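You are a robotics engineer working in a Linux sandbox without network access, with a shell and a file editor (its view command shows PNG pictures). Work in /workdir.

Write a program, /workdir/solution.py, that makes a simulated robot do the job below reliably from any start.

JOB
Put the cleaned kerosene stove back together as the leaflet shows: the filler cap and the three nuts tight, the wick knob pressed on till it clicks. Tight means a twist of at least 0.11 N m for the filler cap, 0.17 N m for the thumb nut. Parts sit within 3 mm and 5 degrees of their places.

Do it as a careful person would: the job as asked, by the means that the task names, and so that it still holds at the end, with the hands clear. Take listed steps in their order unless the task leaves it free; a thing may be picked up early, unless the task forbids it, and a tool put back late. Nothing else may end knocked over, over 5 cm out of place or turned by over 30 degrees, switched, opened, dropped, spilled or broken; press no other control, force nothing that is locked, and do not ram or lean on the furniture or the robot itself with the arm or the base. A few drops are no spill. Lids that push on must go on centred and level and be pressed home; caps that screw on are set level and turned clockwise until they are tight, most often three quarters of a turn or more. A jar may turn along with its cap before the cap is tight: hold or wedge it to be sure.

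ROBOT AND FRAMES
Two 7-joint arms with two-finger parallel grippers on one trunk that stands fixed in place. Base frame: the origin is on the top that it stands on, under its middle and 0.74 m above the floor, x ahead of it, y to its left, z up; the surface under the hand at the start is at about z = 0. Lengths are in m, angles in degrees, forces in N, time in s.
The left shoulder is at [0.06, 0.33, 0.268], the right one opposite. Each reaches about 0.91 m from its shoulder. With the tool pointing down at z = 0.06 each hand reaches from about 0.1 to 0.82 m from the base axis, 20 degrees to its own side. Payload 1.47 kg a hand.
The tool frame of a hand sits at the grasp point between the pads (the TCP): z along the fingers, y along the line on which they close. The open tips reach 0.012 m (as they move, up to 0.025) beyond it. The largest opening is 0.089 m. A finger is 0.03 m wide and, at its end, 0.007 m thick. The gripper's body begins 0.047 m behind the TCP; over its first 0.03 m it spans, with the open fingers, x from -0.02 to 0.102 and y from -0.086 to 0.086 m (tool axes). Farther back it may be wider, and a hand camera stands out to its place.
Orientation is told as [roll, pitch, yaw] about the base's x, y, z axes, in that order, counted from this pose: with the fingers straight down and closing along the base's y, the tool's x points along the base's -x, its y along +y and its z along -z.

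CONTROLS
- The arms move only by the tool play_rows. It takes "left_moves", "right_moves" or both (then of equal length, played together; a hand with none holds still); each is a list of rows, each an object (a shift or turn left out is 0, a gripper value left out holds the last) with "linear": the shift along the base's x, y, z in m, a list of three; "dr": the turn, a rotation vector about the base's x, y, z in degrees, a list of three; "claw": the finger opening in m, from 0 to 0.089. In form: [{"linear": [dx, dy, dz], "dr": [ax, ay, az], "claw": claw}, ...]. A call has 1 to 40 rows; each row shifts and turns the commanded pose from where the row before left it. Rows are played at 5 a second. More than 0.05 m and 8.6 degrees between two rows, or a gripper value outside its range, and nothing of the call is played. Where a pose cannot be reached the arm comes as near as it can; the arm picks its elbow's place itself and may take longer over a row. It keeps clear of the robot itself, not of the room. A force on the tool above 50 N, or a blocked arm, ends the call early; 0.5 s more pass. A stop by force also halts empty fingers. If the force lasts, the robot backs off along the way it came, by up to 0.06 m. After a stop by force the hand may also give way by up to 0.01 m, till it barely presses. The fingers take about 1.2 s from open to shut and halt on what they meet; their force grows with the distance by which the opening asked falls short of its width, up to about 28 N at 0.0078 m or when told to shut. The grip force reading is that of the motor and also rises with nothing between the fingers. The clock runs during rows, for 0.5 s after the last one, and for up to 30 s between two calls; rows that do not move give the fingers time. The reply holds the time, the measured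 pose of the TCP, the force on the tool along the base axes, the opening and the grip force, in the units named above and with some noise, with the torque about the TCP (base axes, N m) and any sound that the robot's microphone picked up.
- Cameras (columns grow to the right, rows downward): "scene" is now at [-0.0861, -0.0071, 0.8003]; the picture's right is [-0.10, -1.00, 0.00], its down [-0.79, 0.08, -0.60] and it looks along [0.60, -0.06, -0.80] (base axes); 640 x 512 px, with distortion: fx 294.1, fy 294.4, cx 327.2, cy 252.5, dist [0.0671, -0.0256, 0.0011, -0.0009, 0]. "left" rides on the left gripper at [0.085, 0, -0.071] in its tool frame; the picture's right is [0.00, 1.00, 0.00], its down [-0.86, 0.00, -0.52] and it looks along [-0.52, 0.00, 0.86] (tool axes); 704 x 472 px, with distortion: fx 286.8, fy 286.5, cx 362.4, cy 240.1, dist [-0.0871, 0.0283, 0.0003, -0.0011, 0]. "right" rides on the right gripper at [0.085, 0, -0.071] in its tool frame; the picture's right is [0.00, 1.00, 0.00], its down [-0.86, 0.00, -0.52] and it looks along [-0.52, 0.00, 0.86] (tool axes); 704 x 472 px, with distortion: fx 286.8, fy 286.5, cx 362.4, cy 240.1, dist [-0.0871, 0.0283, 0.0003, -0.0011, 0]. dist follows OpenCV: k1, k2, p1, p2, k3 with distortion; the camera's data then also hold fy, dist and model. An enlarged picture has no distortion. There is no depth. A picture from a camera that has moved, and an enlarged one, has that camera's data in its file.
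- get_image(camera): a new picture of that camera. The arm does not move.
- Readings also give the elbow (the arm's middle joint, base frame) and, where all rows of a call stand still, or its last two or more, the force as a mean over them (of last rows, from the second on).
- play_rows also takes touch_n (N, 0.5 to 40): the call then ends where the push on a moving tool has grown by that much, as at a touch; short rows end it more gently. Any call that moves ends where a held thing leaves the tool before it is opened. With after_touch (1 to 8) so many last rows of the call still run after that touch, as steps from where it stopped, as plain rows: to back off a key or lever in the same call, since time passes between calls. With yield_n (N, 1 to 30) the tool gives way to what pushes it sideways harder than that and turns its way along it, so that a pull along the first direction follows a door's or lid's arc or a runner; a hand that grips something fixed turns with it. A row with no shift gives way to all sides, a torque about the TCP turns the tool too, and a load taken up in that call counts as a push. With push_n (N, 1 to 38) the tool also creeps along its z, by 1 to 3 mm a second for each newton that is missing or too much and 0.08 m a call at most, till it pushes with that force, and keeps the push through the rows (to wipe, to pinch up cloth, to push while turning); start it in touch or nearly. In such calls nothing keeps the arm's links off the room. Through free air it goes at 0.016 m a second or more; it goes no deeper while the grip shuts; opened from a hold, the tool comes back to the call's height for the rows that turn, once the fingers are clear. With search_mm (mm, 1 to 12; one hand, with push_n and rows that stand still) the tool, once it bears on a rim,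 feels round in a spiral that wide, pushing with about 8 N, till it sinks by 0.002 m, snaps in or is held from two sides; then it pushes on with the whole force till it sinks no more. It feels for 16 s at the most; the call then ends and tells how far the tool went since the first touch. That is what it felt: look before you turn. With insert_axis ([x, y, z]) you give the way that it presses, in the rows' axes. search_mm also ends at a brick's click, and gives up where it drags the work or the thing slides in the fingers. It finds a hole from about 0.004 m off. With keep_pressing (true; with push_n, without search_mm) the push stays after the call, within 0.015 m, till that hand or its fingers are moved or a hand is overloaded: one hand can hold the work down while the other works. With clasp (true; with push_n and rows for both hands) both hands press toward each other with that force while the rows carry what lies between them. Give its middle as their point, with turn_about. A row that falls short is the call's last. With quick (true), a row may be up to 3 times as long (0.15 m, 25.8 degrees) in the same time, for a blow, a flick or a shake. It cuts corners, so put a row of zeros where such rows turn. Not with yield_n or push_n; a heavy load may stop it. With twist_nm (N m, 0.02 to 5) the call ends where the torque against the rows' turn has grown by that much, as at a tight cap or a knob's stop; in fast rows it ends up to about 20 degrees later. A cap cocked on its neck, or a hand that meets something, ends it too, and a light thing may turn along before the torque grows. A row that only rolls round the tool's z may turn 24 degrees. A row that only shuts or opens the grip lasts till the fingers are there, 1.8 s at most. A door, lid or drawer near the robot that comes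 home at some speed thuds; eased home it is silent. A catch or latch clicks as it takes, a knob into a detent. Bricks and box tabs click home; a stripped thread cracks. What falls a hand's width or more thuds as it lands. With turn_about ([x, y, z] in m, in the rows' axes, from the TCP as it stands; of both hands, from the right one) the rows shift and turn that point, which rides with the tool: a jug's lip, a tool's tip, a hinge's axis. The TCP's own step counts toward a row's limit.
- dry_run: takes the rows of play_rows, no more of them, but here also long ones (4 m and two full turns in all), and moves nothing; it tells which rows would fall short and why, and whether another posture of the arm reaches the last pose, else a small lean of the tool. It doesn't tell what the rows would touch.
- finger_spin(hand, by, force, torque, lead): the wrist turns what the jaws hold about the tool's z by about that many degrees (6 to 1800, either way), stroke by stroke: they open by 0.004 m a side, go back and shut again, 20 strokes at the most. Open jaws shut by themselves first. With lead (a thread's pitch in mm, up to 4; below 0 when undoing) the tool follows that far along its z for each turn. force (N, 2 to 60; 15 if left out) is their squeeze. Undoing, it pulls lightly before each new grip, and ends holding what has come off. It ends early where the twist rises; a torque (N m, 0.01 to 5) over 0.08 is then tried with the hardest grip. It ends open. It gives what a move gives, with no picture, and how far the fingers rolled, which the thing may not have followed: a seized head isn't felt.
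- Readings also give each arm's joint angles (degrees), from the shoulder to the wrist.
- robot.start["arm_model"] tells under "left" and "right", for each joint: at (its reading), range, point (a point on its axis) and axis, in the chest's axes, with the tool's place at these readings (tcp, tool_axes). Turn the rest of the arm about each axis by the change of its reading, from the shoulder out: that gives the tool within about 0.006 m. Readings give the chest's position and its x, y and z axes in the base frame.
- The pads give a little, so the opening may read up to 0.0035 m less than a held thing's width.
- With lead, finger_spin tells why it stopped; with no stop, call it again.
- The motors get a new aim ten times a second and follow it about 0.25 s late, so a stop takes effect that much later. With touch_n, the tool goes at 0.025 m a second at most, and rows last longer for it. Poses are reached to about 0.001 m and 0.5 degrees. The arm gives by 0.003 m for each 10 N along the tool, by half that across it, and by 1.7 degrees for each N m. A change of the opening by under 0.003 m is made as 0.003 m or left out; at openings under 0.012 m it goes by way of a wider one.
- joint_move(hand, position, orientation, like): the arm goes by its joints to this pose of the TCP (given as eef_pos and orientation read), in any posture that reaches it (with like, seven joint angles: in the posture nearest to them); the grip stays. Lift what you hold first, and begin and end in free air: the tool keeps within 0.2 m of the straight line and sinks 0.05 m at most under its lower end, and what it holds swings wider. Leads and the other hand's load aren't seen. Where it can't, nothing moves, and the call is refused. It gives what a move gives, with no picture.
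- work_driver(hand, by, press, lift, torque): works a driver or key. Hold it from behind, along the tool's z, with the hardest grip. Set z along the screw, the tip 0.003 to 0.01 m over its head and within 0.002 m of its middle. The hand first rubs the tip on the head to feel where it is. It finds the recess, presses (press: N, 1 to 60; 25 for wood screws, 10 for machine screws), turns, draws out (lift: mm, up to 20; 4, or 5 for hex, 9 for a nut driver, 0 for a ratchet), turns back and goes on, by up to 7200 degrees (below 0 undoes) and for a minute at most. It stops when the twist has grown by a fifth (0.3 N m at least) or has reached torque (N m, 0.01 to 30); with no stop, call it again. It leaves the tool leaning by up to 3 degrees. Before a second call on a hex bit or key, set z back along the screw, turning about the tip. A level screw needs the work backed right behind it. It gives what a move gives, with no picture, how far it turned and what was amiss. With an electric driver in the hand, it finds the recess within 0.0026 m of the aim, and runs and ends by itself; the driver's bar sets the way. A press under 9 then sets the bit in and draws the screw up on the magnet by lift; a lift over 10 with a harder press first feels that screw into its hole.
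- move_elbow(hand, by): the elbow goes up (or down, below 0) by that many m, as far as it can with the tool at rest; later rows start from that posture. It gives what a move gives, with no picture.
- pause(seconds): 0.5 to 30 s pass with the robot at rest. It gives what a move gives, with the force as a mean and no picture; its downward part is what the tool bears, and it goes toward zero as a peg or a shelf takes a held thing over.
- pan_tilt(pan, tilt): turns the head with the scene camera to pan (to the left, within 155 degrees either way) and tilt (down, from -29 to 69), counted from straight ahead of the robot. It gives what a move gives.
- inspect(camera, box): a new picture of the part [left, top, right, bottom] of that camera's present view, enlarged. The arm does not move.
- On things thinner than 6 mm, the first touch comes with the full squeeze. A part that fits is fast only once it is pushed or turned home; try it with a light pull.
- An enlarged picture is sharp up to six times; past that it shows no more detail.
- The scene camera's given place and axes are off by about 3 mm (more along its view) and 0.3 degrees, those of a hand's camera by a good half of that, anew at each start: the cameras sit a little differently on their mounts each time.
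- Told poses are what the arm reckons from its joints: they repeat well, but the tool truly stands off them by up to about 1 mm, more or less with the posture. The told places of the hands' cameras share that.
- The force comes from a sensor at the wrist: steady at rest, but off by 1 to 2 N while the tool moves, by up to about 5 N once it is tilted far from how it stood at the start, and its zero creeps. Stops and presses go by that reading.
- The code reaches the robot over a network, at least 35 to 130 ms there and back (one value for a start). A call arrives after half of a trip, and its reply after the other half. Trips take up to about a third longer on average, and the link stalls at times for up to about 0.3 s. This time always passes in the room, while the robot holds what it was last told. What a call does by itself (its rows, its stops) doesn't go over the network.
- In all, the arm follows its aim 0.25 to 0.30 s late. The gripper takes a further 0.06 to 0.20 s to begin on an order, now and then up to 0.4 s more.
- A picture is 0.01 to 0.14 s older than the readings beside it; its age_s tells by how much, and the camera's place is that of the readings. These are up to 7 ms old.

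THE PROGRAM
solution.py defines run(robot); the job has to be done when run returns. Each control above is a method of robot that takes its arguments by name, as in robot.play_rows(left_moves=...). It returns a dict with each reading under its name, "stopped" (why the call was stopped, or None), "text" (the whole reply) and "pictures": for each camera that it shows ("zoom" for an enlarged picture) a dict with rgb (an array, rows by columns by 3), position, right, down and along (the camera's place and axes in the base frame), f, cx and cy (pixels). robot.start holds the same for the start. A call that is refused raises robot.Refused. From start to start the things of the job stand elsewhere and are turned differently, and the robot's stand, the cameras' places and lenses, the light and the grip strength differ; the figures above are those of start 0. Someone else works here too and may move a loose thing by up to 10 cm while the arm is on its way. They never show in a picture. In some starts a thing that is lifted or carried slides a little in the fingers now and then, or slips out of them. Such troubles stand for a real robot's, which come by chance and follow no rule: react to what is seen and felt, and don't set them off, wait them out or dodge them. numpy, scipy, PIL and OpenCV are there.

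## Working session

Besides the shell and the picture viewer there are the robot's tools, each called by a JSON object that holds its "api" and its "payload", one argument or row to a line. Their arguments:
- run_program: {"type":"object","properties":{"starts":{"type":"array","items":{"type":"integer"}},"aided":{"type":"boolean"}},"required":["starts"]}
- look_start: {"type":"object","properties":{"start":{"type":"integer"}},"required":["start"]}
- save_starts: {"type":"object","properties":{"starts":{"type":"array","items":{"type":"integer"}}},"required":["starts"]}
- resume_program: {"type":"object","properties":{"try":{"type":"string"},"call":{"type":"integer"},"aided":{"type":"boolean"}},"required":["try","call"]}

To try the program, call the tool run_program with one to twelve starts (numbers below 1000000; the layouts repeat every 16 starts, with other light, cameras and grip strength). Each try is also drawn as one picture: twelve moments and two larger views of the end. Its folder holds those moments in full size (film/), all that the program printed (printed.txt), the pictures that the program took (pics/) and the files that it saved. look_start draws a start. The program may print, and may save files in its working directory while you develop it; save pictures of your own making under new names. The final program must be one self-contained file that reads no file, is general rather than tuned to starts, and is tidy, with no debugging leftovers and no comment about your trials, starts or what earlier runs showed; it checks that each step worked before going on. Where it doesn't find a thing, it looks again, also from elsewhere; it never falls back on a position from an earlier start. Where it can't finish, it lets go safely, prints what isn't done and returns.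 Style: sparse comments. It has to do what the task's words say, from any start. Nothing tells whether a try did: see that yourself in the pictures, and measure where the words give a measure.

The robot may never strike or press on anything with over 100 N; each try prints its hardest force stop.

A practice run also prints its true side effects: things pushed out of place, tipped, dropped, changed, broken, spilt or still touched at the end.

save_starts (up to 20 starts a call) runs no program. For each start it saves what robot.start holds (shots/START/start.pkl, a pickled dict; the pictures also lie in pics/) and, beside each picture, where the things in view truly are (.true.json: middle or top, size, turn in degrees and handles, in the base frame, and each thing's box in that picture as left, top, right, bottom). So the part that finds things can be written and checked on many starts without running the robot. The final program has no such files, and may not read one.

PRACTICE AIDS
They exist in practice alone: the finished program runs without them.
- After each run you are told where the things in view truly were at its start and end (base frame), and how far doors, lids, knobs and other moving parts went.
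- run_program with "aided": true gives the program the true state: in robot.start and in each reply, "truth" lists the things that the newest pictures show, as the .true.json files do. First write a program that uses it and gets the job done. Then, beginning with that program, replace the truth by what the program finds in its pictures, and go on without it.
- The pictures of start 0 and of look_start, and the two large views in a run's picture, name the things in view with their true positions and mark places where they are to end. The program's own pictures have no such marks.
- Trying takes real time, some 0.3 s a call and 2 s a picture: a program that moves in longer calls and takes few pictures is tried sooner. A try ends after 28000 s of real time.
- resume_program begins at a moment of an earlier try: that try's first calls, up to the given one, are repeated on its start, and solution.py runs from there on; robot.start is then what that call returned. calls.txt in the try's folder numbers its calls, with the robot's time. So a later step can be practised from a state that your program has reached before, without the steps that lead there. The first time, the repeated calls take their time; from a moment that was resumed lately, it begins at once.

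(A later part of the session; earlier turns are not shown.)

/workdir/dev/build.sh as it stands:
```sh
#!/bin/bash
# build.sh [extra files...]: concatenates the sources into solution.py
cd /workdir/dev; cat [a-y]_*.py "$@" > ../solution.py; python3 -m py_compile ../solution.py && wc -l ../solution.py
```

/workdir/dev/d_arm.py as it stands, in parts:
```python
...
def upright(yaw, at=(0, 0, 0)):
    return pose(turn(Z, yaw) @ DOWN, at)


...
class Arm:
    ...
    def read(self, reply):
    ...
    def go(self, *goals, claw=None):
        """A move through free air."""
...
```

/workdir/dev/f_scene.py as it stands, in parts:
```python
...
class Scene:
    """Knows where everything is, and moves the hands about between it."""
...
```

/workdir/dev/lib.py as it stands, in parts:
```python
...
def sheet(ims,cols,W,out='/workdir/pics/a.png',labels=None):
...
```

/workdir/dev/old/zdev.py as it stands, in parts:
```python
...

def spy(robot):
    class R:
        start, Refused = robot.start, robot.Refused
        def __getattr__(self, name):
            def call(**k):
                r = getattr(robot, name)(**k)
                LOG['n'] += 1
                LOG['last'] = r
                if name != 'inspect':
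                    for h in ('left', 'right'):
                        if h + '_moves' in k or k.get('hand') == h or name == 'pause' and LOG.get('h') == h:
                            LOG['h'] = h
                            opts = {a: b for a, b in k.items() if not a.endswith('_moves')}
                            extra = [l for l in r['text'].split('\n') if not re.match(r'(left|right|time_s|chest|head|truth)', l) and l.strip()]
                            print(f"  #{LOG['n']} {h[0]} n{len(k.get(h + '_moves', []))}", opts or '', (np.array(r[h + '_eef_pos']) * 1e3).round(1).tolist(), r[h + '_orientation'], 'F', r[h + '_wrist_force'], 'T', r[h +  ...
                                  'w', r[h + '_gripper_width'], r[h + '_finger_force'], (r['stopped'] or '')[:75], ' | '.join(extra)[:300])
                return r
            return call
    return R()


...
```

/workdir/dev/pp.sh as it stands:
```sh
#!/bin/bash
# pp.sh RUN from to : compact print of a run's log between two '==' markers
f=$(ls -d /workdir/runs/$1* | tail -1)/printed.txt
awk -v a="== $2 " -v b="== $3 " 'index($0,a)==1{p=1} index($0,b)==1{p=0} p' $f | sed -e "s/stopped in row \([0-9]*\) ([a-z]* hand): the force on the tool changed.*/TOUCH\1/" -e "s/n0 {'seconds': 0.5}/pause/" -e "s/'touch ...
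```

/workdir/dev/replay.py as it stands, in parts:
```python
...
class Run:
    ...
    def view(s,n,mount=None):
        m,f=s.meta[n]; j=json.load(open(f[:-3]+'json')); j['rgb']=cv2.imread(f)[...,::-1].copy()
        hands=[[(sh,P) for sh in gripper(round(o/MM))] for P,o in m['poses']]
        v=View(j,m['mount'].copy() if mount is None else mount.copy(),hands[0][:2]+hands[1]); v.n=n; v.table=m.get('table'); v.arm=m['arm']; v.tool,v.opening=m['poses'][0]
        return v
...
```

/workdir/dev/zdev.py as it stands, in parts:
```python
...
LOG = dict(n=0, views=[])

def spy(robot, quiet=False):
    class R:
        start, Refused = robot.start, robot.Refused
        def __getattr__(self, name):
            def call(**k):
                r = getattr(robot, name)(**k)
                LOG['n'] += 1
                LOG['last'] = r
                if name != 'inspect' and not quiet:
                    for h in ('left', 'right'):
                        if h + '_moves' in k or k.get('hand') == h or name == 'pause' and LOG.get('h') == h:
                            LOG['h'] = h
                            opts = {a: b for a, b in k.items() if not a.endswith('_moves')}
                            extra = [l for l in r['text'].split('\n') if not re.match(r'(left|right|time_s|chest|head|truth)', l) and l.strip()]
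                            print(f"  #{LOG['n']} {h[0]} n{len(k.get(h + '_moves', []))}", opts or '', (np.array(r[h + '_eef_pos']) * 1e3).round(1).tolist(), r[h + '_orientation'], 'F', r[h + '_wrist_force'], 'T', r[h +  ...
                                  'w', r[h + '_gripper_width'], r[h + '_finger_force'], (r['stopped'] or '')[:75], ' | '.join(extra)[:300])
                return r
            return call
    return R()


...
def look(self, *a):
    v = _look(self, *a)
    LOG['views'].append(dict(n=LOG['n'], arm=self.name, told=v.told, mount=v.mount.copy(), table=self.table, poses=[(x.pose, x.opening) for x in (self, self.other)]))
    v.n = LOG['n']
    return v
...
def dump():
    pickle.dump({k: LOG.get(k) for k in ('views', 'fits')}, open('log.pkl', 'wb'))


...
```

```bash
cd /workdir/dev; ./pp.sh 015 1 2 | grep -A90 "entered" | grep -v -E " n[12] \[.* 0\.[0-9] *$" | cut -c1-150 | head -70
```

```text
 entered 1.9917287064291078 [ 0.272 -0.412 8.002]
 #120 l n5 {'push_n': 6 'insert_axis': [0 0 -1] 'search_mm': 4} [591.4 55.8 96.6] [-5.2 1.7 170.9] F [-0.6 1.0 1.4] Tz0.0 w 0.0315 28.0 stopped in row
 off [ 0.1 0.6 -2.8] [-0.3 0.6 0. ]
 #121 l n2 [591.4 55.8 96.6] [-5.2 1.7 170.8] F [-0.6 0.8 0.9] Tz-0.02 w 0.0315 28.1 
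 entered 5.291728706429105 [-0.059 0.537 4.695]
 load [-0.1 0.2 1. ] height 4.70827129357089
 #122 l n4 {t3} [591.4 55.9 96.5] [-5.1 1.7 170.9] F [-0.7 1.0 1.0] Tz-0.01 w 0.0313 27.5 TOUCH2
 short 4.608271293570887
 TRUE kerosene stove tank [0.509 0.071 0.094] 81.0 0 [0.0 0.187]
 TRUE filler cap [0.592 0.058 0.076] 123.0 0 [0.068 0.084]
 stroke 10 [83.842 0.569 67.591]
 #124 l n3 {'twist_nm': 0.15} [591.1 56.0 96.5] [-5.1 1.7 161.2] F [-2.4 2.4 3.6] Tz0.01 w 0.0313 27.2 
 off [0.2 0.2 2.2] [0. 0.1 0.3]
 TRUE kerosene stove tank [0.509 0.071 0.094] 81.0 0 [0.0 0.187]
 TRUE filler cap [0.592 0.058 0.076] 113.0 0 [0.068 0.084]
 #126 l n2 [591.2 56.0 96.4] [-5.0 1.7 161.1] F [-2.9 2.4 3.9] Tz-0.02 w 0.0313 27.7 
 off [0.3 0.2 2.1] [-0.1 0.1 0.2]
 #127 l n3 [591.1 56.0 96.5] [-5.1 1.8 161.1] F [1.5 -0.2 -0.3] Tz-0.04 w 0.0313 28.9 
 #129 l n6 {t18} [590.2 56.4 121.4] [-5.1 1.8 161.1] F [-0.3 0.6 -0.4] Tz-0.01 w 0.0393 0.0 
 #130 l n5 [590.6 56.2 229.6] [-5.1 1.8 161.1] F [-0.3 0.4 0.2] Tz0.0 w 0.0393 0.0 
 #131 l n14 [590.4 57.0 239.1] [-0.3 -0.4 -108.9] F [-1.1 0.3 0.1] Tz0.01 w 0.0393 0.0 
 fit TANK [132] d [-0.113 -0.117 0. ] r [-0. 0. 0.006] sup [0.73]
 #133 l n14 [590.3 57.1 127.3] [0.0 -0.1 -108.4] F [-0.4 0.7 0.2] Tz0.0 w 0.0393 0.1 
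 #134 l n3 [590.9 57.8 128.4] [-0.1 0.1 -108.6] F [-0.4 0.8 0.3] Tz-0.01 w 0.0393 0.2 
 #135 l n9 {t4} [591.2 57.8 93.6] [-0.1 0.1 -108.6] F [-0.5 1.0 0.1] Tz0.01 w 0.0393 0.0 
 fit TANK [137] d [ 0.314 -0.131 0. ] r [0. 0. 0.146] sup [0.65]
 #138 l n3 [591.2 57.7 94.0] [-0.1 0.1 -108.6] F [-0.3 0.9 0.2] Tz0.01 w 0.0393 0.2 
 #139 l n1 [591.5 57.5 94.1] [0.1 0.1 -108.6] F [1.8 -0.1 0.2] Tz0.02 w 0.0304 27.9 
 stroke 170 [84.707 -0.203 65.2 ]
 #140 l n35 {'twist_nm': 0.15} [591.4 58.1 92.5] [-0.3 0.1 81.3] F [2.3 0.5 2.9] Tz0.01 w 0.0304 28.4 
 off [0.3 0.4 2.2] [-0.2 -0.3 -0.1]
 TRUE kerosene stove tank [0.509 0.071 0.094] 81.0 0 [0.0 0.187]
 TRUE filler cap [0.592 0.058 0.075] -57.0 0 [0.067 0.083]
 #143 l n23 [589.9 57.5 94.3] [0.0 -0.2 -108.5] F [-0.2 0.5 0.4] Tz0.01 w 0.0397 0.1 
 #144 l n3 [590.5 58.1 94.1] [0.0 -0.2 -108.6] F [-0.3 0.7 0.2] Tz0.01 w 0.0397 0.2 
 #145 l n1 [591.7 57.8 94.5] [0.2 -0.3 -108.6] F [2.4 -0.7 0.2] Tz-0.01 w 0.0309 27.9 
 stroke 170 [84.875 -0.084 65.601]
 #146 l n35 {'twist_nm': 0.15} [591.7 57.9 93.2] [-0.3 0.2 81.6] F [-0.1 1.4 2.9] Tz0.03 w 0.0309 27.4 
 off [ 1.1 -0.1 2.9] [-0.1 -0.3 0.2]
 TRUE kerosene stove tank [0.509 0.071 0.094] 81.0 0 [0.0 0.187]
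 TRUE filler cap [0.592 0.058 0.073] 133.0 0 [0.065 0.081]
 #149 l n23 [590.8 58.2 94.1] [0.0 -0.1 -108.4] F [-0.8 0.7 -0.2] Tz0.01 w 0.0389 0.0 
 #150 l n3 [591.0 58.2 94.2] [0.0 -0.1 -108.5] F [-0.8 0.8 -0.1] Tz0.01 w 0.0389 0.2 
 #151 l n1 [591.8 58.0 94.3] [0.1 -0.1 -108.5] F [1.7 -0.2 -0.6] Tz-0.02 w 0.0309 28.4 
 stroke 170 [84.912 0.237 65.4 ]
 #152 l n35 {'twist_nm': 0.15} [591.7 57.8 92.8] [-0.1 0.3 81.5] F [1.5 1.3 3.4] Tz0.01 w 0.0309 28.2 
 off [ 0.7 -0.3 2.4] [-0.2 -0.1 0. ]
 TRUE kerosene stove tank [0.509 0.071 0.094] 81.0 0 [0.0 0.187]
 TRUE filler cap [0.592 0.058 0.072] -37.0 0 [0.064 0.08]
 #155 l n23 [590.4 57.4 94.9] [-0.2 0.1 -108.3] F [-0.8 0.0 0.2] Tz0.0 w 0.0389 0.0 
 #156 l n3 [590.6 57.5 94.9] [-0.2 0.1 -108.5] F [-0.9 0.0 0.2] Tz0.0 w 0.0389 0.1 
 #157 l n1 [591.7 57.4 95.2] [0.0 0.0 -108.4] F [1.7 -0.7 0.0] Tz-0.02 w 0.0309 28.1 
 stroke 170 [84.861 -0.313 66.3 ]
 #158 l n35 {'twist_nm': 0.15} [591.8 58.3 93.6] [0.2 0.0 81.9] F [0.5 2.8 4.1] Tz0.02 w 0.0309 27.9 
 off [1.1 0.7 2.7] [-0.1 0.1 0.4]
 off [1. 0.7 2.6] [-0.1 0.1 0.3]
 TRUE kerosene stove tank [0.509 0.071 0.094] 81.0 0 [0.0 0.187]
 TRUE filler cap [0.592 0.058 0.07] 154.0 0 [0.062 0.078]
 #161 l n23 [591.3 57.2 94.2] [0.1 0.1 -108.2] F [-0.6 0.7 -0.1] Tz0.0 w 0.0393 0.1 
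 #162 l n3 [591.3 57.3 94.0] [0.1 0.1 -108.4] F [-0.7 0.6 -0.1] Tz0.0 w 0.0393 0.1 
 #163 l n1 [591.6 57.2 94.2] [0.1 0.1 -108.3] F [0.8 -0.3 0.1] Tz0.02 w 0.0309 27.5 
 stroke 170 [84.85 -0.484 65.3 ]
 #164 l n35 {'twist_nm': 0.15} [591.5 57.3 94.0] [0.2 0.2 -128.7] F [0.2 0.3 0.8] Tz-0.02 w 0.0309 27.9 stopped in row 6 (left hand): the torque grew 
 off [ 0.3 -0.2 2.2] [-0. -0.2 0.2]
 #165 l n2 [591.5 57.3 94.0] [0.2 0.2 -128.7] F [-0.4 0.7 0.5] Tz-0.04 w 0.0309 28.2 
 off [ 0.3 -0.2 2.2] [-0. -0.2 0.2]
 off [ 0.2 -0.3 2.2] [-0. -0.2 0.2]
 TRUE kerosene stove tank [0.509 0.071 0.094] 81.0 0 [0.0 0.187]
 TRUE filler cap [0.592 0.058 0.07] 133.0 0 [0.062 0.078]
 #168 l n3 {t18} [591.4 57.9 106.1] [0.2 0.2 -128.7] F [-0.7 0.1 0.1] Tz0.01 w 0.0389 0.0 
```

```bash
cd /workdir/dev; cat > zcollect.py <<'EOF'


def run(robot):
    robot = spy(robot, quiet=True)
    job = Scene(robot)
    truth, tags = {}, []
    def note(r):
        for t in r.get('truth') or []:
            truth[(t['name'], tuple(np.round(t['centre'], 2)))] = t
    note(robot.start)
    for y, way in ((0.2, 1), (0.185, -1), (0.445, 1)):
        for arm in job.arms:
            arm.go(upright(180 + 90 * way * arm.side, (0.53, y * arm.side, 0.40)))
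        for arm in job.arms:
            tags.append(((arm.name, y), arm.look().n))
            note(LOG['last'])
    for t in list(truth.values()):
        for part in job.parts:
            if part.name in t['name']:
                c = np.array(t['centre'])
                tags.append((t['name'], job.arms[int(c[1] < 0.08)].look(c, 1.5 * part.shape.size + 0.015).n))
                break
    pickle.dump(dict(views=LOG['views'], fits=None, tags=tags, truth=list(truth.values())), open('log.pkl', 'wb'))
EOF
python3 - <<'EOF'
s=open('zdev.py').read()
s=s.replace("def spy(robot):","def spy(robot, quiet=False):").replace("if name != 'inspect':","if name != 'inspect' and not quiet:")
open('zdev.py','w').write(s)
EOF
./build.sh zdev.py zcollect.py
```

```text
1192 ../solution.py
```

{"api": "run_program", "payload": {
  "starts": [16,17,19,21,22,23,25,27,28,31],
  "aided": true
}}

```text
start 16: the program ran to its end; ended at 40 s after 26 calls; force stops 0; side effects: none; picture: runs/016_start16/film.png
truly, at the start (base frame, m): kerosene stove tank middle [0.447, 0.013, 0.094], turned 91.0 degrees; wick ring middle [0.516, -0.176, 0.029], turned -52.0 degrees; wick guide middle [0.517, -0.307, 0.027], turned -169.0 degrees; inner flame tube middle [0.656, -0.465, 0.021], turned 67.0 degrees; outer flame tube middle [0.368, -0.262, 0.042], turned -98.0 degrees; stove chimney middle [0.416, -0.467, 0.06], turned 104.0 degrees; stove top plate middle [0.468, 0.286, 0.035], turned 94.0 degrees; spacer post middle [0.596, -0.376, 0.064], turned 90.0 degrees; spacer post middle [0.596, -0.306, 0.064], turned 90.0 degrees; spacer post middle [0.596, -0.236, 0.064], turned 90.0 degrees; filler cap middle [0.607, 0.15, 0.013], turned 114.0 degrees; wick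 knob middle [0.633, 0.396, 0.017], turned 152.0 degrees; thumb nut middle [0.651, 0.254, 0.011], turned -132.0 degrees; thumb nut middle [0.562, 0.436, 0.009], turned 122.0 degrees; thumb nut middle [0.62, 0.2, 0.015], turned 91.0 degrees; first stove board middle [0.481, -0.32, 0.019], turned 90.0 degrees
truly, at the end (base frame, m): kerosene stove tank middle [0.447, 0.013, 0.094], turned 91.0 degrees; wick ring middle [0.516, -0.176, 0.029], turned -52.0 degrees; wick guide middle [0.517, -0.307, 0.027], turned -169.0 degrees; inner flame tube middle [0.656, -0.465, 0.021], turned 67.0 degrees; outer flame tube middle [0.368, -0.262, 0.042], turned -98.0 degrees; stove chimney middle [0.416, -0.467, 0.06], turned 104.0 degrees; stove top plate middle [0.468, 0.286, 0.035], turned 94.0 degrees; spacer post middle [0.596, -0.376, 0.064], turned 90.0 degrees; spacer post middle [0.596, -0.306, 0.064], turned 90.0 degrees; spacer post middle [0.596, -0.236, 0.064], turned 90.0 degrees; filler cap middle [0.607, 0.15, 0.013], turned 114.0 degrees; wick knob middle [0.633, 0.396, 0.017], turned 152.0 degrees; thumb nut middle [0.651, 0.254, 0.011], turned -132.0 degrees; thumb nut middle [0.562, 0.436, 0.009], turned 122.0 degrees; thumb nut middle [0.62, 0.2, 0.015], turned 91.0 degrees; first stove board middle [0.481, -0.32, 0.019], turned 90.0 degrees
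      off [ 0.1  1.  -1.3] [ 0.1 -0.1 -0.1]

start 17: the program ran to its end; ended at 35 s after 26 calls; force stops 0; side effects: none; picture: runs/016_start17/film.png
truly, at the start (base frame, m): kerosene stove tank middle [0.549, 0.04, 0.094], turned 98.0 degrees; wick ring middle [0.618, -0.389, 0.031], turned 67.0 degrees; wick guide middle [0.537, -0.14, 0.027], turned -60.0 degrees; inner flame tube middle [0.611, -0.265, 0.043], turned -33.0 degrees; outer flame tube middle [0.435, -0.198, 0.042], turned -113.0 degrees; stove chimney middle [0.413, -0.384, 0.058], turned -29.0 degrees; stove top plate middle [0.521, 0.447, 0.025], turned -178.0 degrees; spacer post middle [0.668, -0.328, 0.064], turned 86.0 degrees; spacer post middle [0.673, -0.258, 0.064], turned 86.0 degrees; spacer post middle [0.677, -0.188, 0.064], turned 86.0 degrees; filler cap middle [0.556, 0.213, 0.013], turned -146.0 degrees; wick knob middle [0.418, 0.27, 0.017], turned 99.0 degrees; thumb nut middle [0.685, 0.216, 0.011], turned -71.0 degrees; thumb nut middle [0.622, 0.259, 0.015], turned 8.0 degrees; thumb nut middle [0.698, 0.433, 0.01], turned 49.0 degrees; second stove board middle [0.545, 0.357, 0.009], turned 88.0 degrees
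truly, at the end (base frame, m): kerosene stove tank middle [0.549, 0.04, 0.094], turned 98.0 degrees; wick ring middle [0.618, -0.389, 0.031], turned 67.0 degrees; wick guide middle [0.537, -0.14, 0.027], turned -60.0 degrees; inner flame tube middle [0.611, -0.265, 0.043], turned -33.0 degrees; outer flame tube middle [0.435, -0.198, 0.042], turned -113.0 degrees; stove chimney middle [0.413, -0.384, 0.058], turned -29.0 degrees; stove top plate middle [0.521, 0.447, 0.025], turned -178.0 degrees; spacer post middle [0.668, -0.328, 0.064], turned 86.0 degrees; spacer post middle [0.673, -0.258, 0.064], turned 86.0 degrees; spacer post middle [0.677, -0.188, 0.064], turned 86.0 degrees; filler cap middle [0.556, 0.213, 0.013], turned -146.0 degrees; wick knob middle [0.418, 0.27, 0.017], turned 99.0 degrees; thumb nut middle [0.685, 0.216, 0.011], turned -71.0 degrees; thumb nut middle [0.622, 0.259, 0.015], turned 8.0 degrees; thumb nut middle [0.698, 0.433, 0.01], turned 49.0 degrees; second stove board middle [0.545, 0.357, 0.009], turned 88.0 degrees
      off [ 0.1  2.3 -0.4] [0.1 0.1 0. ]

start 19: the program ran to its end; ended at 40 s after 27 calls; force stops 0; side effects: none; picture: runs/016_start19/film.png
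truly, at the start (base frame, m): kerosene stove tank middle [0.54, 0.036, 0.094], turned -83.0 degrees; wick ring middle [0.59, -0.395, 0.029], turned 3.0 degrees; wick guide middle [0.512, -0.144, 0.027], turned -140.0 degrees; inner flame tube middle [0.67, -0.417, 0.022], turned 5.0 degrees; outer flame tube middle [0.424, -0.171, 0.042], turned 5.0 degrees; stove chimney middle [0.439, -0.401, 0.058], turned 29.0 degrees; stove top plate middle [0.468, 0.423, 0.031], turned -179.0 degrees; spacer post middle [0.668, -0.302, 0.064], turned 93.0 degrees; spacer post middle [0.664, -0.233, 0.064], turned 93.0 degrees; spacer post middle [0.659, -0.163, 0.064], turned 93.0 degrees; filler cap middle [0.699, 0.209, 0.008], turned -31.0 degrees; wick knob middle [0.688, 0.45, 0.017], turned 62.0 degrees; thumb nut middle [0.693, 0.366, 0.01], turned 110.0 degrees; thumb nut middle [0.619, 0.233, 0.015], turned -65.0 degrees; thumb nut middle [0.434, 0.27, 0.015], turned 132.0 degrees; stove leaflet middle [0.215, 0.01, 0.133], turned 85.0 degrees
truly, at the end (base frame, m): kerosene stove tank middle [0.54, 0.036, 0.094], turned -83.0 degrees; wick ring middle [0.59, -0.395, 0.029], turned 3.0 degrees; wick guide middle [0.512, -0.144, 0.027], turned -140.0 degrees; inner flame tube middle [0.67, -0.417, 0.022], turned 5.0 degrees; outer flame tube middle [0.424, -0.171, 0.042], turned 5.0 degrees; stove chimney middle [0.439, -0.401, 0.058], turned 29.0 degrees; stove top plate middle [0.468, 0.423, 0.031], turned -179.0 degrees; spacer post middle [0.668, -0.302, 0.064], turned 93.0 degrees; spacer post middle [0.664, -0.233, 0.064], turned 93.0 degrees; spacer post middle [0.659, -0.163, 0.064], turned 93.0 degrees; filler cap middle [0.699, 0.209, 0.008], turned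 -31.0 degrees; wick knob middle [0.688, 0.45, 0.017], turned 62.0 degrees; thumb nut middle [0.693, 0.366, 0.01], turned 110.0 degrees; thumb nut middle [0.619, 0.233, 0.015], turned -65.0 degrees; thumb nut middle [0.434, 0.27, 0.015], turned 132.0 degrees; second stove board middle [0.539, 0.355, 0.009], turned 84.0 degrees
      off [-1.   1.   1.3] [ 0.  -0.1  0.1]
      off [-1.3  0.   1.3] [ 0.1 -0.1 -0.2]
      off [-1.2  0.1  1.2] [0.2 0.  0. ]

start 21: the program ran to its end; ended at 39 s after 26 calls; force stops 0; side effects: none; picture: runs/016_start21/film.png
truly, at the start (base frame, m): kerosene stove tank middle [0.531, -0.084, 0.094], turned 6.0 degrees; wick ring middle [0.477, -0.485, 0.031], turned 1.0 degrees; wick guide middle [0.636, -0.5, 0.024], turned -23.0 degrees; inner flame tube middle [0.539, -0.261, 0.043], turned -23.0 degrees; outer flame tube middle [0.355, -0.299, 0.042], turned 153.0 degrees; stove chimney middle [0.349, -0.452, 0.059], turned 61.0 degrees; stove top plate middle [0.417, 0.323, 0.03], turned 88.0 degrees; spacer post middle [0.608, -0.415, 0.064], turned 90.0 degrees; spacer post middle [0.607, -0.345, 0.064], turned 90.0 degrees; spacer post middle [0.607, -0.275, 0.064], turned 90.0 degrees; filler cap middle [0.509, 0.125, 0.016], turned -106.0 degrees; wick knob middle [0.64, 0.354, 0.017], turned 57.0 degrees; thumb nut middle [0.406, 0.179, 0.015], turned 123.0 degrees; thumb nut middle [0.6, 0.236, 0.015], turned 66.0 degrees; thumb nut middle [0.562, 0.105, 0.009], turned -112.0 degrees; second stove board middle [0.499, 0.248, 0.009], turned 90.0 degrees
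truly, at the end (base frame, m): kerosene stove tank middle [0.531, -0.084, 0.094], turned 6.0 degrees; wick ring middle [0.477, -0.485, 0.031], turned 1.0 degrees; wick guide middle [0.636, -0.5, 0.024], turned -23.0 degrees; inner flame tube middle [0.539, -0.261, 0.043], turned -23.0 degrees; outer flame tube middle [0.355, -0.299, 0.042], turned 153.0 degrees; stove chimney middle [0.349, -0.452, 0.059], turned 61.0 degrees; stove top plate middle [0.417, 0.323, 0.03], turned 88.0 degrees; spacer post middle [0.608, -0.415, 0.064], turned 90.0 degrees; spacer post middle [0.607, -0.345, 0.064], turned 90.0 degrees; spacer post middle [0.607, -0.275, 0.064], turned 90.0 degrees; filler cap middle [0.509, 0.125, 0.016], turned -106.0 degrees; wick knob middle [0.64, 0.354, 0.017], turned 57.0 degrees; thumb nut middle [0.406, 0.179, 0.015], turned 123.0 degrees; thumb nut middle [0.6, 0.236, 0.015], turned 66.0 degrees; thumb nut middle [0.562, 0.105, 0.009], turned -112.0 degrees; first stove board middle [0.492, -0.36, 0.019], turned 90.0 degrees

start 22: the program ran to its end; ended at 39 s after 26 calls; force stops 0; side effects: none; picture: runs/016_start22/film.png
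truly, at the start (base frame, m): kerosene stove tank middle [0.608, 0.014, 0.094], turned -10.0 degrees; wick ring middle [0.63, -0.459, 0.031], turned 26.0 degrees; wick guide middle [0.525, -0.193, 0.027], turned 154.0 degrees; inner flame tube middle [0.594, -0.312, 0.043], turned -79.0 degrees; outer flame tube middle [0.433, -0.268, 0.042], turned 121.0 degrees; stove chimney middle [0.48, -0.445, 0.061], turned -106.0 degrees; stove top plate middle [0.51, 0.392, 0.025], turned -16.0 degrees; spacer post middle [0.675, -0.379, 0.064], turned 91.0 degrees; spacer post middle [0.674, -0.309, 0.064], turned 91.0 degrees; spacer post middle [0.672, -0.239, 0.064], turned 91.0 degrees; filler cap middle [0.59, 0.208, 0.016], turned -5.0 degrees; wick knob middle [0.677, 0.414, 0.017], turned 81.0 degrees; thumb nut middle [0.653, 0.247, 0.015], turned 81.0 degrees; thumb nut middle [0.666, 0.318, 0.015], turned 175.0 degrees; thumb nut middle [0.67, 0.357, 0.015], turned 81.0 degrees; stove leaflet middle [0.259, 0.028, 0.133], turned 88.0 degrees
truly, at the end (base frame, m): kerosene stove tank middle [0.608, 0.014, 0.094], turned -10.0 degrees; wick ring middle [0.63, -0.459, 0.031], turned 26.0 degrees; wick guide middle [0.525, -0.193, 0.027], turned 154.0 degrees; inner flame tube middle [0.594, -0.312, 0.043], turned -79.0 degrees; outer flame tube middle [0.433, -0.268, 0.042], turned 121.0 degrees; stove chimney middle [0.48, -0.445, 0.061], turned -106.0 degrees; stove top plate middle [0.51, 0.392, 0.025], turned -16.0 degrees; spacer post middle [0.675, -0.379, 0.064], turned 91.0 degrees; spacer post middle [0.674, -0.309, 0.064], turned 91.0 degrees; spacer post middle [0.672, -0.239, 0.064], turned 91.0 degrees; filler cap middle [0.59, 0.208, 0.016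], turned -5.0 degrees; wick knob middle [0.677, 0.414, 0.017], turned 81.0 degrees; thumb nut middle [0.653, 0.247, 0.015], turned 81.0 degrees; thumb nut middle [0.666, 0.318, 0.015], turned 175.0 degrees; thumb nut middle [0.67, 0.357, 0.015], turned 81.0 degrees; first stove board middle [0.559, -0.326, 0.019], turned 91.0 degrees
      off [ 0.1  1.1 -1.5] [-0.1 -0.1  0. ]
      off [ 1.3  1.8 -1. ] [-0.2 -0.1  0. ]
      off [ 1.3  0.6 -1. ] [-0.1 -0.2  0. ]
      off [ 0.5 -0.1 -1.5] [-0.3  0.1 -0.1]
      off [ 2.   0.4 -1.4] [ 0.  -0.1 -0. ]

start 23: the program ran to its end; ended at 35 s after 26 calls; force stops 0; side effects: none; picture: runs/016_start23/film.png
truly, at the start (base frame, m): kerosene stove tank middle [0.528, 0.046, 0.094], turned 83.0 degrees; wick ring middle [0.695, -0.376, 0.031], turned 84.0 degrees; wick guide middle [0.615, -0.177, 0.027], turned -63.0 degrees; inner flame tube middle [0.603, -0.268, 0.043], turned 94.0 degrees; outer flame tube middle [0.491, -0.231, 0.042], turned 61.0 degrees; stove chimney middle [0.466, -0.348, 0.061], turned 0.0 degrees; stove top plate middle [0.476, 0.331, 0.035], turned -95.0 degrees; spacer post middle [0.691, -0.317, 0.064], turned 94.0 degrees; spacer post middle [0.686, -0.247, 0.064], turned 94.0 degrees; spacer post middle [0.681, -0.177, 0.064], turned 94.0 degrees; filler cap middle [0.641, 0.224, 0.016], turned -143.0 degrees; wick knob middle [0.646, 0.443, 0.017], turned -177.0 degrees; thumb nut middle [0.701, 0.211, 0.01], turned 66.0 degrees; thumb nut middle [0.655, 0.342, 0.015], turned -96.0 degrees; thumb nut middle [0.672, 0.401, 0.015], turned 90.0 degrees; stove leaflet middle [0.228, 0.16, 0.133], turned 90.0 degrees
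truly, at the end (base frame, m): kerosene stove tank middle [0.528, 0.046, 0.094], turned 83.0 degrees; wick ring middle [0.695, -0.376, 0.031], turned 84.0 degrees; wick guide middle [0.615, -0.177, 0.027], turned -63.0 degrees; inner flame tube middle [0.603, -0.268, 0.043], turned 94.0 degrees; outer flame tube middle [0.491, -0.231, 0.042], turned 61.0 degrees; stove chimney middle [0.466, -0.348, 0.061], turned 0.0 degrees; stove top plate middle [0.476, 0.331, 0.035], turned -95.0 degrees; spacer post middle [0.691, -0.317, 0.064], turned 94.0 degrees; spacer post middle [0.686, -0.247, 0.064], turned 94.0 degrees; spacer post middle [0.681, -0.177, 0.064], turned 94.0 degrees; filler cap middle [0.641, 0.224, 0.016], turned -143.0 degrees; wick knob middle [0.646, 0.443, 0.017], turned -177.0 degrees; thumb nut middle [0.701, 0.211, 0.01], turned 66.0 degrees; thumb nut middle [0.655, 0.342, 0.015], turned -96.0 degrees; thumb nut middle [0.672, 0.401, 0.015], turned 90.0 degrees; second stove board middle [0.55, 0.345, 0.009], turned 90.0 degrees
      off [0.7 2.2 1.7] [-0.1  0.1  0.1]

start 25: the program ran to its end; ended at 41 s after 26 calls; force stops 0; side effects: none; picture: runs/016_start25/film.png
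truly, at the start (base frame, m): kerosene stove tank middle [0.521, 0.112, 0.094], turned -102.0 degrees; wick ring middle [0.543, -0.29, 0.031], turned -15.0 degrees; wick guide middle [0.591, -0.079, 0.025], turned -125.0 degrees; inner flame tube middle [0.464, -0.089, 0.043], turned 112.0 degrees; outer flame tube middle [0.419, -0.171, 0.042], turned -16.0 degrees; stove chimney middle [0.403, -0.33, 0.058], turned -31.0 degrees; stove top plate middle [0.513, 0.393, 0.035], turned 90.0 degrees; spacer post middle [0.653, -0.282, 0.064], turned 86.0 degrees; spacer post middle [0.657, -0.212, 0.064], turned 86.0 degrees; spacer post middle [0.662, -0.143, 0.064], turned 86.0 degrees; filler cap middle [0.663, 0.28, 0.016], turned 90.0 degrees; wick knob middle [0.663, 0.506, 0.017], turned 90.0 degrees; thumb nut middle [0.665, 0.337, 0.015], turned 90.0 degrees; thumb nut middle [0.665, 0.393, 0.015], turned 90.0 degrees; thumb nut middle [0.665, 0.449, 0.015], turned 90.0 degrees; stove leaflet middle [0.225, -0.006, 0.133], turned 81.0 degrees
truly, at the end (base frame, m): kerosene stove tank middle [0.521, 0.112, 0.094], turned -102.0 degrees; wick ring middle [0.543, -0.29, 0.031], turned -15.0 degrees; wick guide middle [0.591, -0.079, 0.025], turned -125.0 degrees; inner flame tube middle [0.464, -0.089, 0.043], turned 112.0 degrees; outer flame tube middle [0.419, -0.171, 0.042], turned -16.0 degrees; stove chimney middle [0.403, -0.33, 0.058], turned -31.0 degrees; stove top plate middle [0.513, 0.393, 0.035], turned 90.0 degrees; spacer post middle [0.653, -0.282, 0.064], turned 86.0 degrees; spacer post middle [0.657, -0.212, 0.064], turned 86.0 degrees; spacer post middle [0.662, -0.143, 0.064], turned 86.0 degrees; filler cap middle [0.663, 0.28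, 0.016], turned 90.0 degrees; wick knob middle [0.663, 0.506, 0.017], turned 90.0 degrees; thumb nut middle [0.665, 0.337, 0.015], turned 90.0 degrees; thumb nut middle [0.665, 0.393, 0.015], turned 90.0 degrees; thumb nut middle [0.665, 0.449, 0.015], turned 90.0 degrees; second stove board middle [0.543, 0.393, 0.009], turned 90.0 degrees
      off [ 1.4 -1.1 -1.3] [-0.   0.1  0.1]
      off [ 1.2  0.1 -2. ] [-0.  -0.1 -0.3]
      off [1.5 0.8 0.5] [0.1 0.2 0. ]

start 27: the program ran to its end; ended at 36 s after 26 calls; force stops 0; side effects: none; picture: runs/016_start27/film.png
truly, at the start (base frame, m): kerosene stove tank middle [0.631, 0.019, 0.094], turned -82.0 degrees; wick ring middle [0.627, -0.408, 0.029], turned 0.0 degrees; wick guide middle [0.592, -0.187, 0.027], turned 85.0 degrees; inner flame tube middle [0.628, -0.322, 0.043], turned 179.0 degrees; outer flame tube middle [0.419, -0.218, 0.042], turned -159.0 degrees; stove chimney middle [0.445, -0.395, 0.059], turned -18.0 degrees; stove top plate middle [0.52, 0.345, 0.035], turned 90.0 degrees; spacer post middle [0.68, -0.312, 0.064], turned 98.0 degrees; spacer post middle [0.67, -0.243, 0.064], turned 98.0 degrees; spacer post middle [0.66, -0.174, 0.064], turned 98.0 degrees; filler cap middle [0.546, 0.2, 0.013], turned 151.0 degrees; wick knob middle [0.7, 0.428, 0.014], turned 121.0 degrees; thumb nut middle [0.672, 0.289, 0.015], turned 90.0 degrees; thumb nut middle [0.536, 0.488, 0.009], turned 167.0 degrees; thumb nut middle [0.629, 0.489, 0.009], turned -69.0 degrees; stove leaflet middle [0.229, 0.026, 0.133], turned 94.0 degrees
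truly, at the end (base frame, m): kerosene stove tank middle [0.631, 0.019, 0.094], turned -82.0 degrees; wick ring middle [0.627, -0.408, 0.029], turned 0.0 degrees; wick guide middle [0.592, -0.187, 0.027], turned 85.0 degrees; inner flame tube middle [0.628, -0.322, 0.043], turned 179.0 degrees; outer flame tube middle [0.419, -0.218, 0.042], turned -159.0 degrees; stove chimney middle [0.445, -0.395, 0.059], turned -18.0 degrees; stove top plate middle [0.52, 0.345, 0.035], turned 90.0 degrees; spacer post middle [0.68, -0.312, 0.064], turned 98.0 degrees; spacer post middle [0.67, -0.243, 0.064], turned 98.0 degrees; spacer post middle [0.66, -0.174, 0.064], turned 98.0 degrees; filler cap middle [0.546, 0.2, 0.013], turned 151.0 degrees; wick knob middle [0.7, 0.428, 0.014], turned 121.0 degrees; thumb nut middle [0.672, 0.289, 0.015], turned 90.0 degrees; thumb nut middle [0.536, 0.488, 0.009], turned 167.0 degrees; thumb nut middle [0.629, 0.489, 0.009], turned -69.0 degrees; second stove board middle [0.55, 0.345, 0.009], turned 90.0 degrees
      off [-1.3 -0.4 -0.7] [-0.  -0.1 -0.1]
      off [-1.5  1.  -0.3] [-0.   0.1  0.2]
      off [-1.9  0.4 -0.5] [-0.1  0.2 -0.2]

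start 28: the program ran to its end; ended at 32 s after 26 calls; force stops 0; side effects: none; picture: runs/016_start28/film.png
truly, at the start (base frame, m): kerosene stove tank middle [0.621, -0.073, 0.094], turned 105.0 degrees; wick ring middle [0.671, -0.472, 0.031], turned -28.0 degrees; wick guide middle [0.566, -0.486, 0.027], turned 57.0 degrees; inner flame tube middle [0.623, -0.352, 0.043], turned 104.0 degrees; outer flame tube middle [0.398, -0.379, 0.04], turned -87.0 degrees; stove chimney middle [0.422, -0.497, 0.058], turned -90.0 degrees; stove top plate middle [0.538, 0.25, 0.035], turned 91.0 degrees; spacer post middle [0.674, -0.416, 0.064], turned 94.0 degrees; spacer post middle [0.67, -0.346, 0.064], turned 94.0 degrees; spacer post middle [0.665, -0.276, 0.064], turned 94.0 degrees; filler cap middle [0.686, 0.109, 0.013], turned 161.0 degrees; wick knob middle [0.601, 0.408, 0.013], turned -15.0 degrees; thumb nut middle [0.691, 0.197, 0.015], turned 91.0 degrees; thumb nut middle [0.606, 0.107, 0.01], turned -36.0 degrees; thumb nut middle [0.689, 0.309, 0.015], turned 91.0 degrees
truly, at the end (base frame, m): kerosene stove tank middle [0.621, -0.073, 0.094], turned 105.0 degrees; wick ring middle [0.671, -0.472, 0.031], turned -28.0 degrees; wick guide middle [0.566, -0.486, 0.027], turned 57.0 degrees; inner flame tube middle [0.623, -0.352, 0.043], turned 104.0 degrees; outer flame tube middle [0.398, -0.379, 0.04], turned -87.0 degrees; stove chimney middle [0.422, -0.497, 0.058], turned -90.0 degrees; stove top plate middle [0.538, 0.25, 0.035], turned 91.0 degrees; spacer post middle [0.674, -0.416, 0.064], turned 94.0 degrees; spacer post middle [0.67, -0.346, 0.064], turned 94.0 degrees; spacer post middle [0.665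, -0.276, 0.064], turned 94.0 degrees; filler cap middle [0.686, 0.109, 0.013], turned 161.0 degrees; wick knob middle [0.601, 0.408, 0.013], turned -15.0 degrees; thumb nut middle [0.691, 0.197, 0.015], turned 91.0 degrees; thumb nut middle [0.606, 0.107, 0.01], turned -36.0 degrees; thumb nut middle [0.689, 0.309, 0.015], turned 91.0 degrees; first stove board middle [0.556, -0.368, 0.019], turned 94.0 degrees

start 31: the program ran to its end; ended at 41 s after 26 calls; force stops 0; side effects: none; picture: runs/016_start31/film.png
truly, at the start (base frame, m): kerosene stove tank middle [0.502, -0.063, 0.094], turned 84.0 degrees; wick ring middle [0.572, -0.506, 0.029], turned 61.0 degrees; wick guide middle [0.543, -0.242, 0.027], turned 161.0 degrees; inner flame tube middle [0.491, -0.536, 0.021], turned 16.0 degrees; outer flame tube middle [0.438, -0.251, 0.042], turned 56.0 degrees; stove chimney middle [0.418, -0.398, 0.061], turned 152.0 degrees; stove top plate middle [0.52, 0.319, 0.025], turned 1.0 degrees; spacer post middle [0.656, -0.41, 0.064], turned 94.0 degrees; spacer post middle [0.651, -0.34, 0.064], turned 94.0 degrees; spacer post middle [0.646, -0.271, 0.064], turned 94.0 degrees; filler cap middle [0.545, 0.106, 0.013], turned -146.0 degrees; wick knob middle [0.671, 0.38, 0.017], turned 59.0 degrees; thumb nut middle [0.627, 0.103, 0.009], turned -37.0 degrees; thumb nut middle [0.686, 0.171, 0.015], turned 93.0 degrees; thumb nut middle [0.692, 0.323, 0.015], turned -132.0 degrees; first stove board middle [0.537, -0.363, 0.019], turned 94.0 degrees
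truly, at the end (base frame, m): kerosene stove tank middle [0.502, -0.063, 0.094], turned 84.0 degrees; wick ring middle [0.572, -0.506, 0.029], turned 61.0 degrees; wick guide middle [0.543, -0.242, 0.027], turned 161.0 degrees; inner flame tube middle [0.491, -0.536, 0.021], turned 16.0 degrees; outer flame tube middle [0.438, -0.251, 0.042], turned 56.0 degrees; stove chimney middle [0.418, -0.398, 0.061], turned 152.0 degrees; stove top plate middle [0.52, 0.319, 0.025], turned 1.0 degrees; spacer post middle [0.656, -0.41, 0.064], turned 94.0 degrees; spacer post middle [0.651, -0.34, 0.064], turned 94.0 degrees; spacer post middle [0.646, -0.271, 0.064], turned 94.0 degrees; filler cap middle [0.545, 0.106, 0.013], turned -146.0 degrees; wick knob middle [0.671, 0.38, 0.017], turned 59.0 degrees; thumb nut middle [0.627, 0.103, 0.009], turned -37.0 degrees; thumb nut middle [0.686, 0.171, 0.015], turned 93.0 degrees; thumb nut middle [0.692, 0.323, 0.015], turned -132.0 degrees; first stove board middle [0.537, -0.363, 0.019], turned 94.0 degrees
      off [-1.6 -0.6  0. ] [-0.1  0.  -0. ]
      off [ 1.5 -0.2  0.3] [-0.1 -0.1  0. ]
      off [-1.5  0.7 -0.2] [ 0.1 -0.1 -0.2]
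      off [1.8 0.8 0.2] [-0.2 -0.2  0.1]
      off [-1.6  0.7 -0.4] [-0.  -0.2 -0.4]
      off [-0.2  1.4  0.8] [ 0.  0. -0.]
```

```bash
ls /workdir/runs | tail -12
```

```text
014_start4
015_start4
016_start16
016_start17
016_start19
016_start21
016_start22
016_start23
016_start25
016_start27
016_start28
016_start31
```

```bash
cd /workdir/dev; cat > t4.py <<'EOF'
exec(open('/workdir/dev/replay.py').read().split("if __name__")[0])
ims=[]
for s in (16,28):
    R=Run(f'016_start{s}'); ims+=[R.view(n).rgb for t,n in R.log['tags'][:6]]
sheet(ims,4,460)
EOF
python3 t4.py
```

```text
(no output)
```

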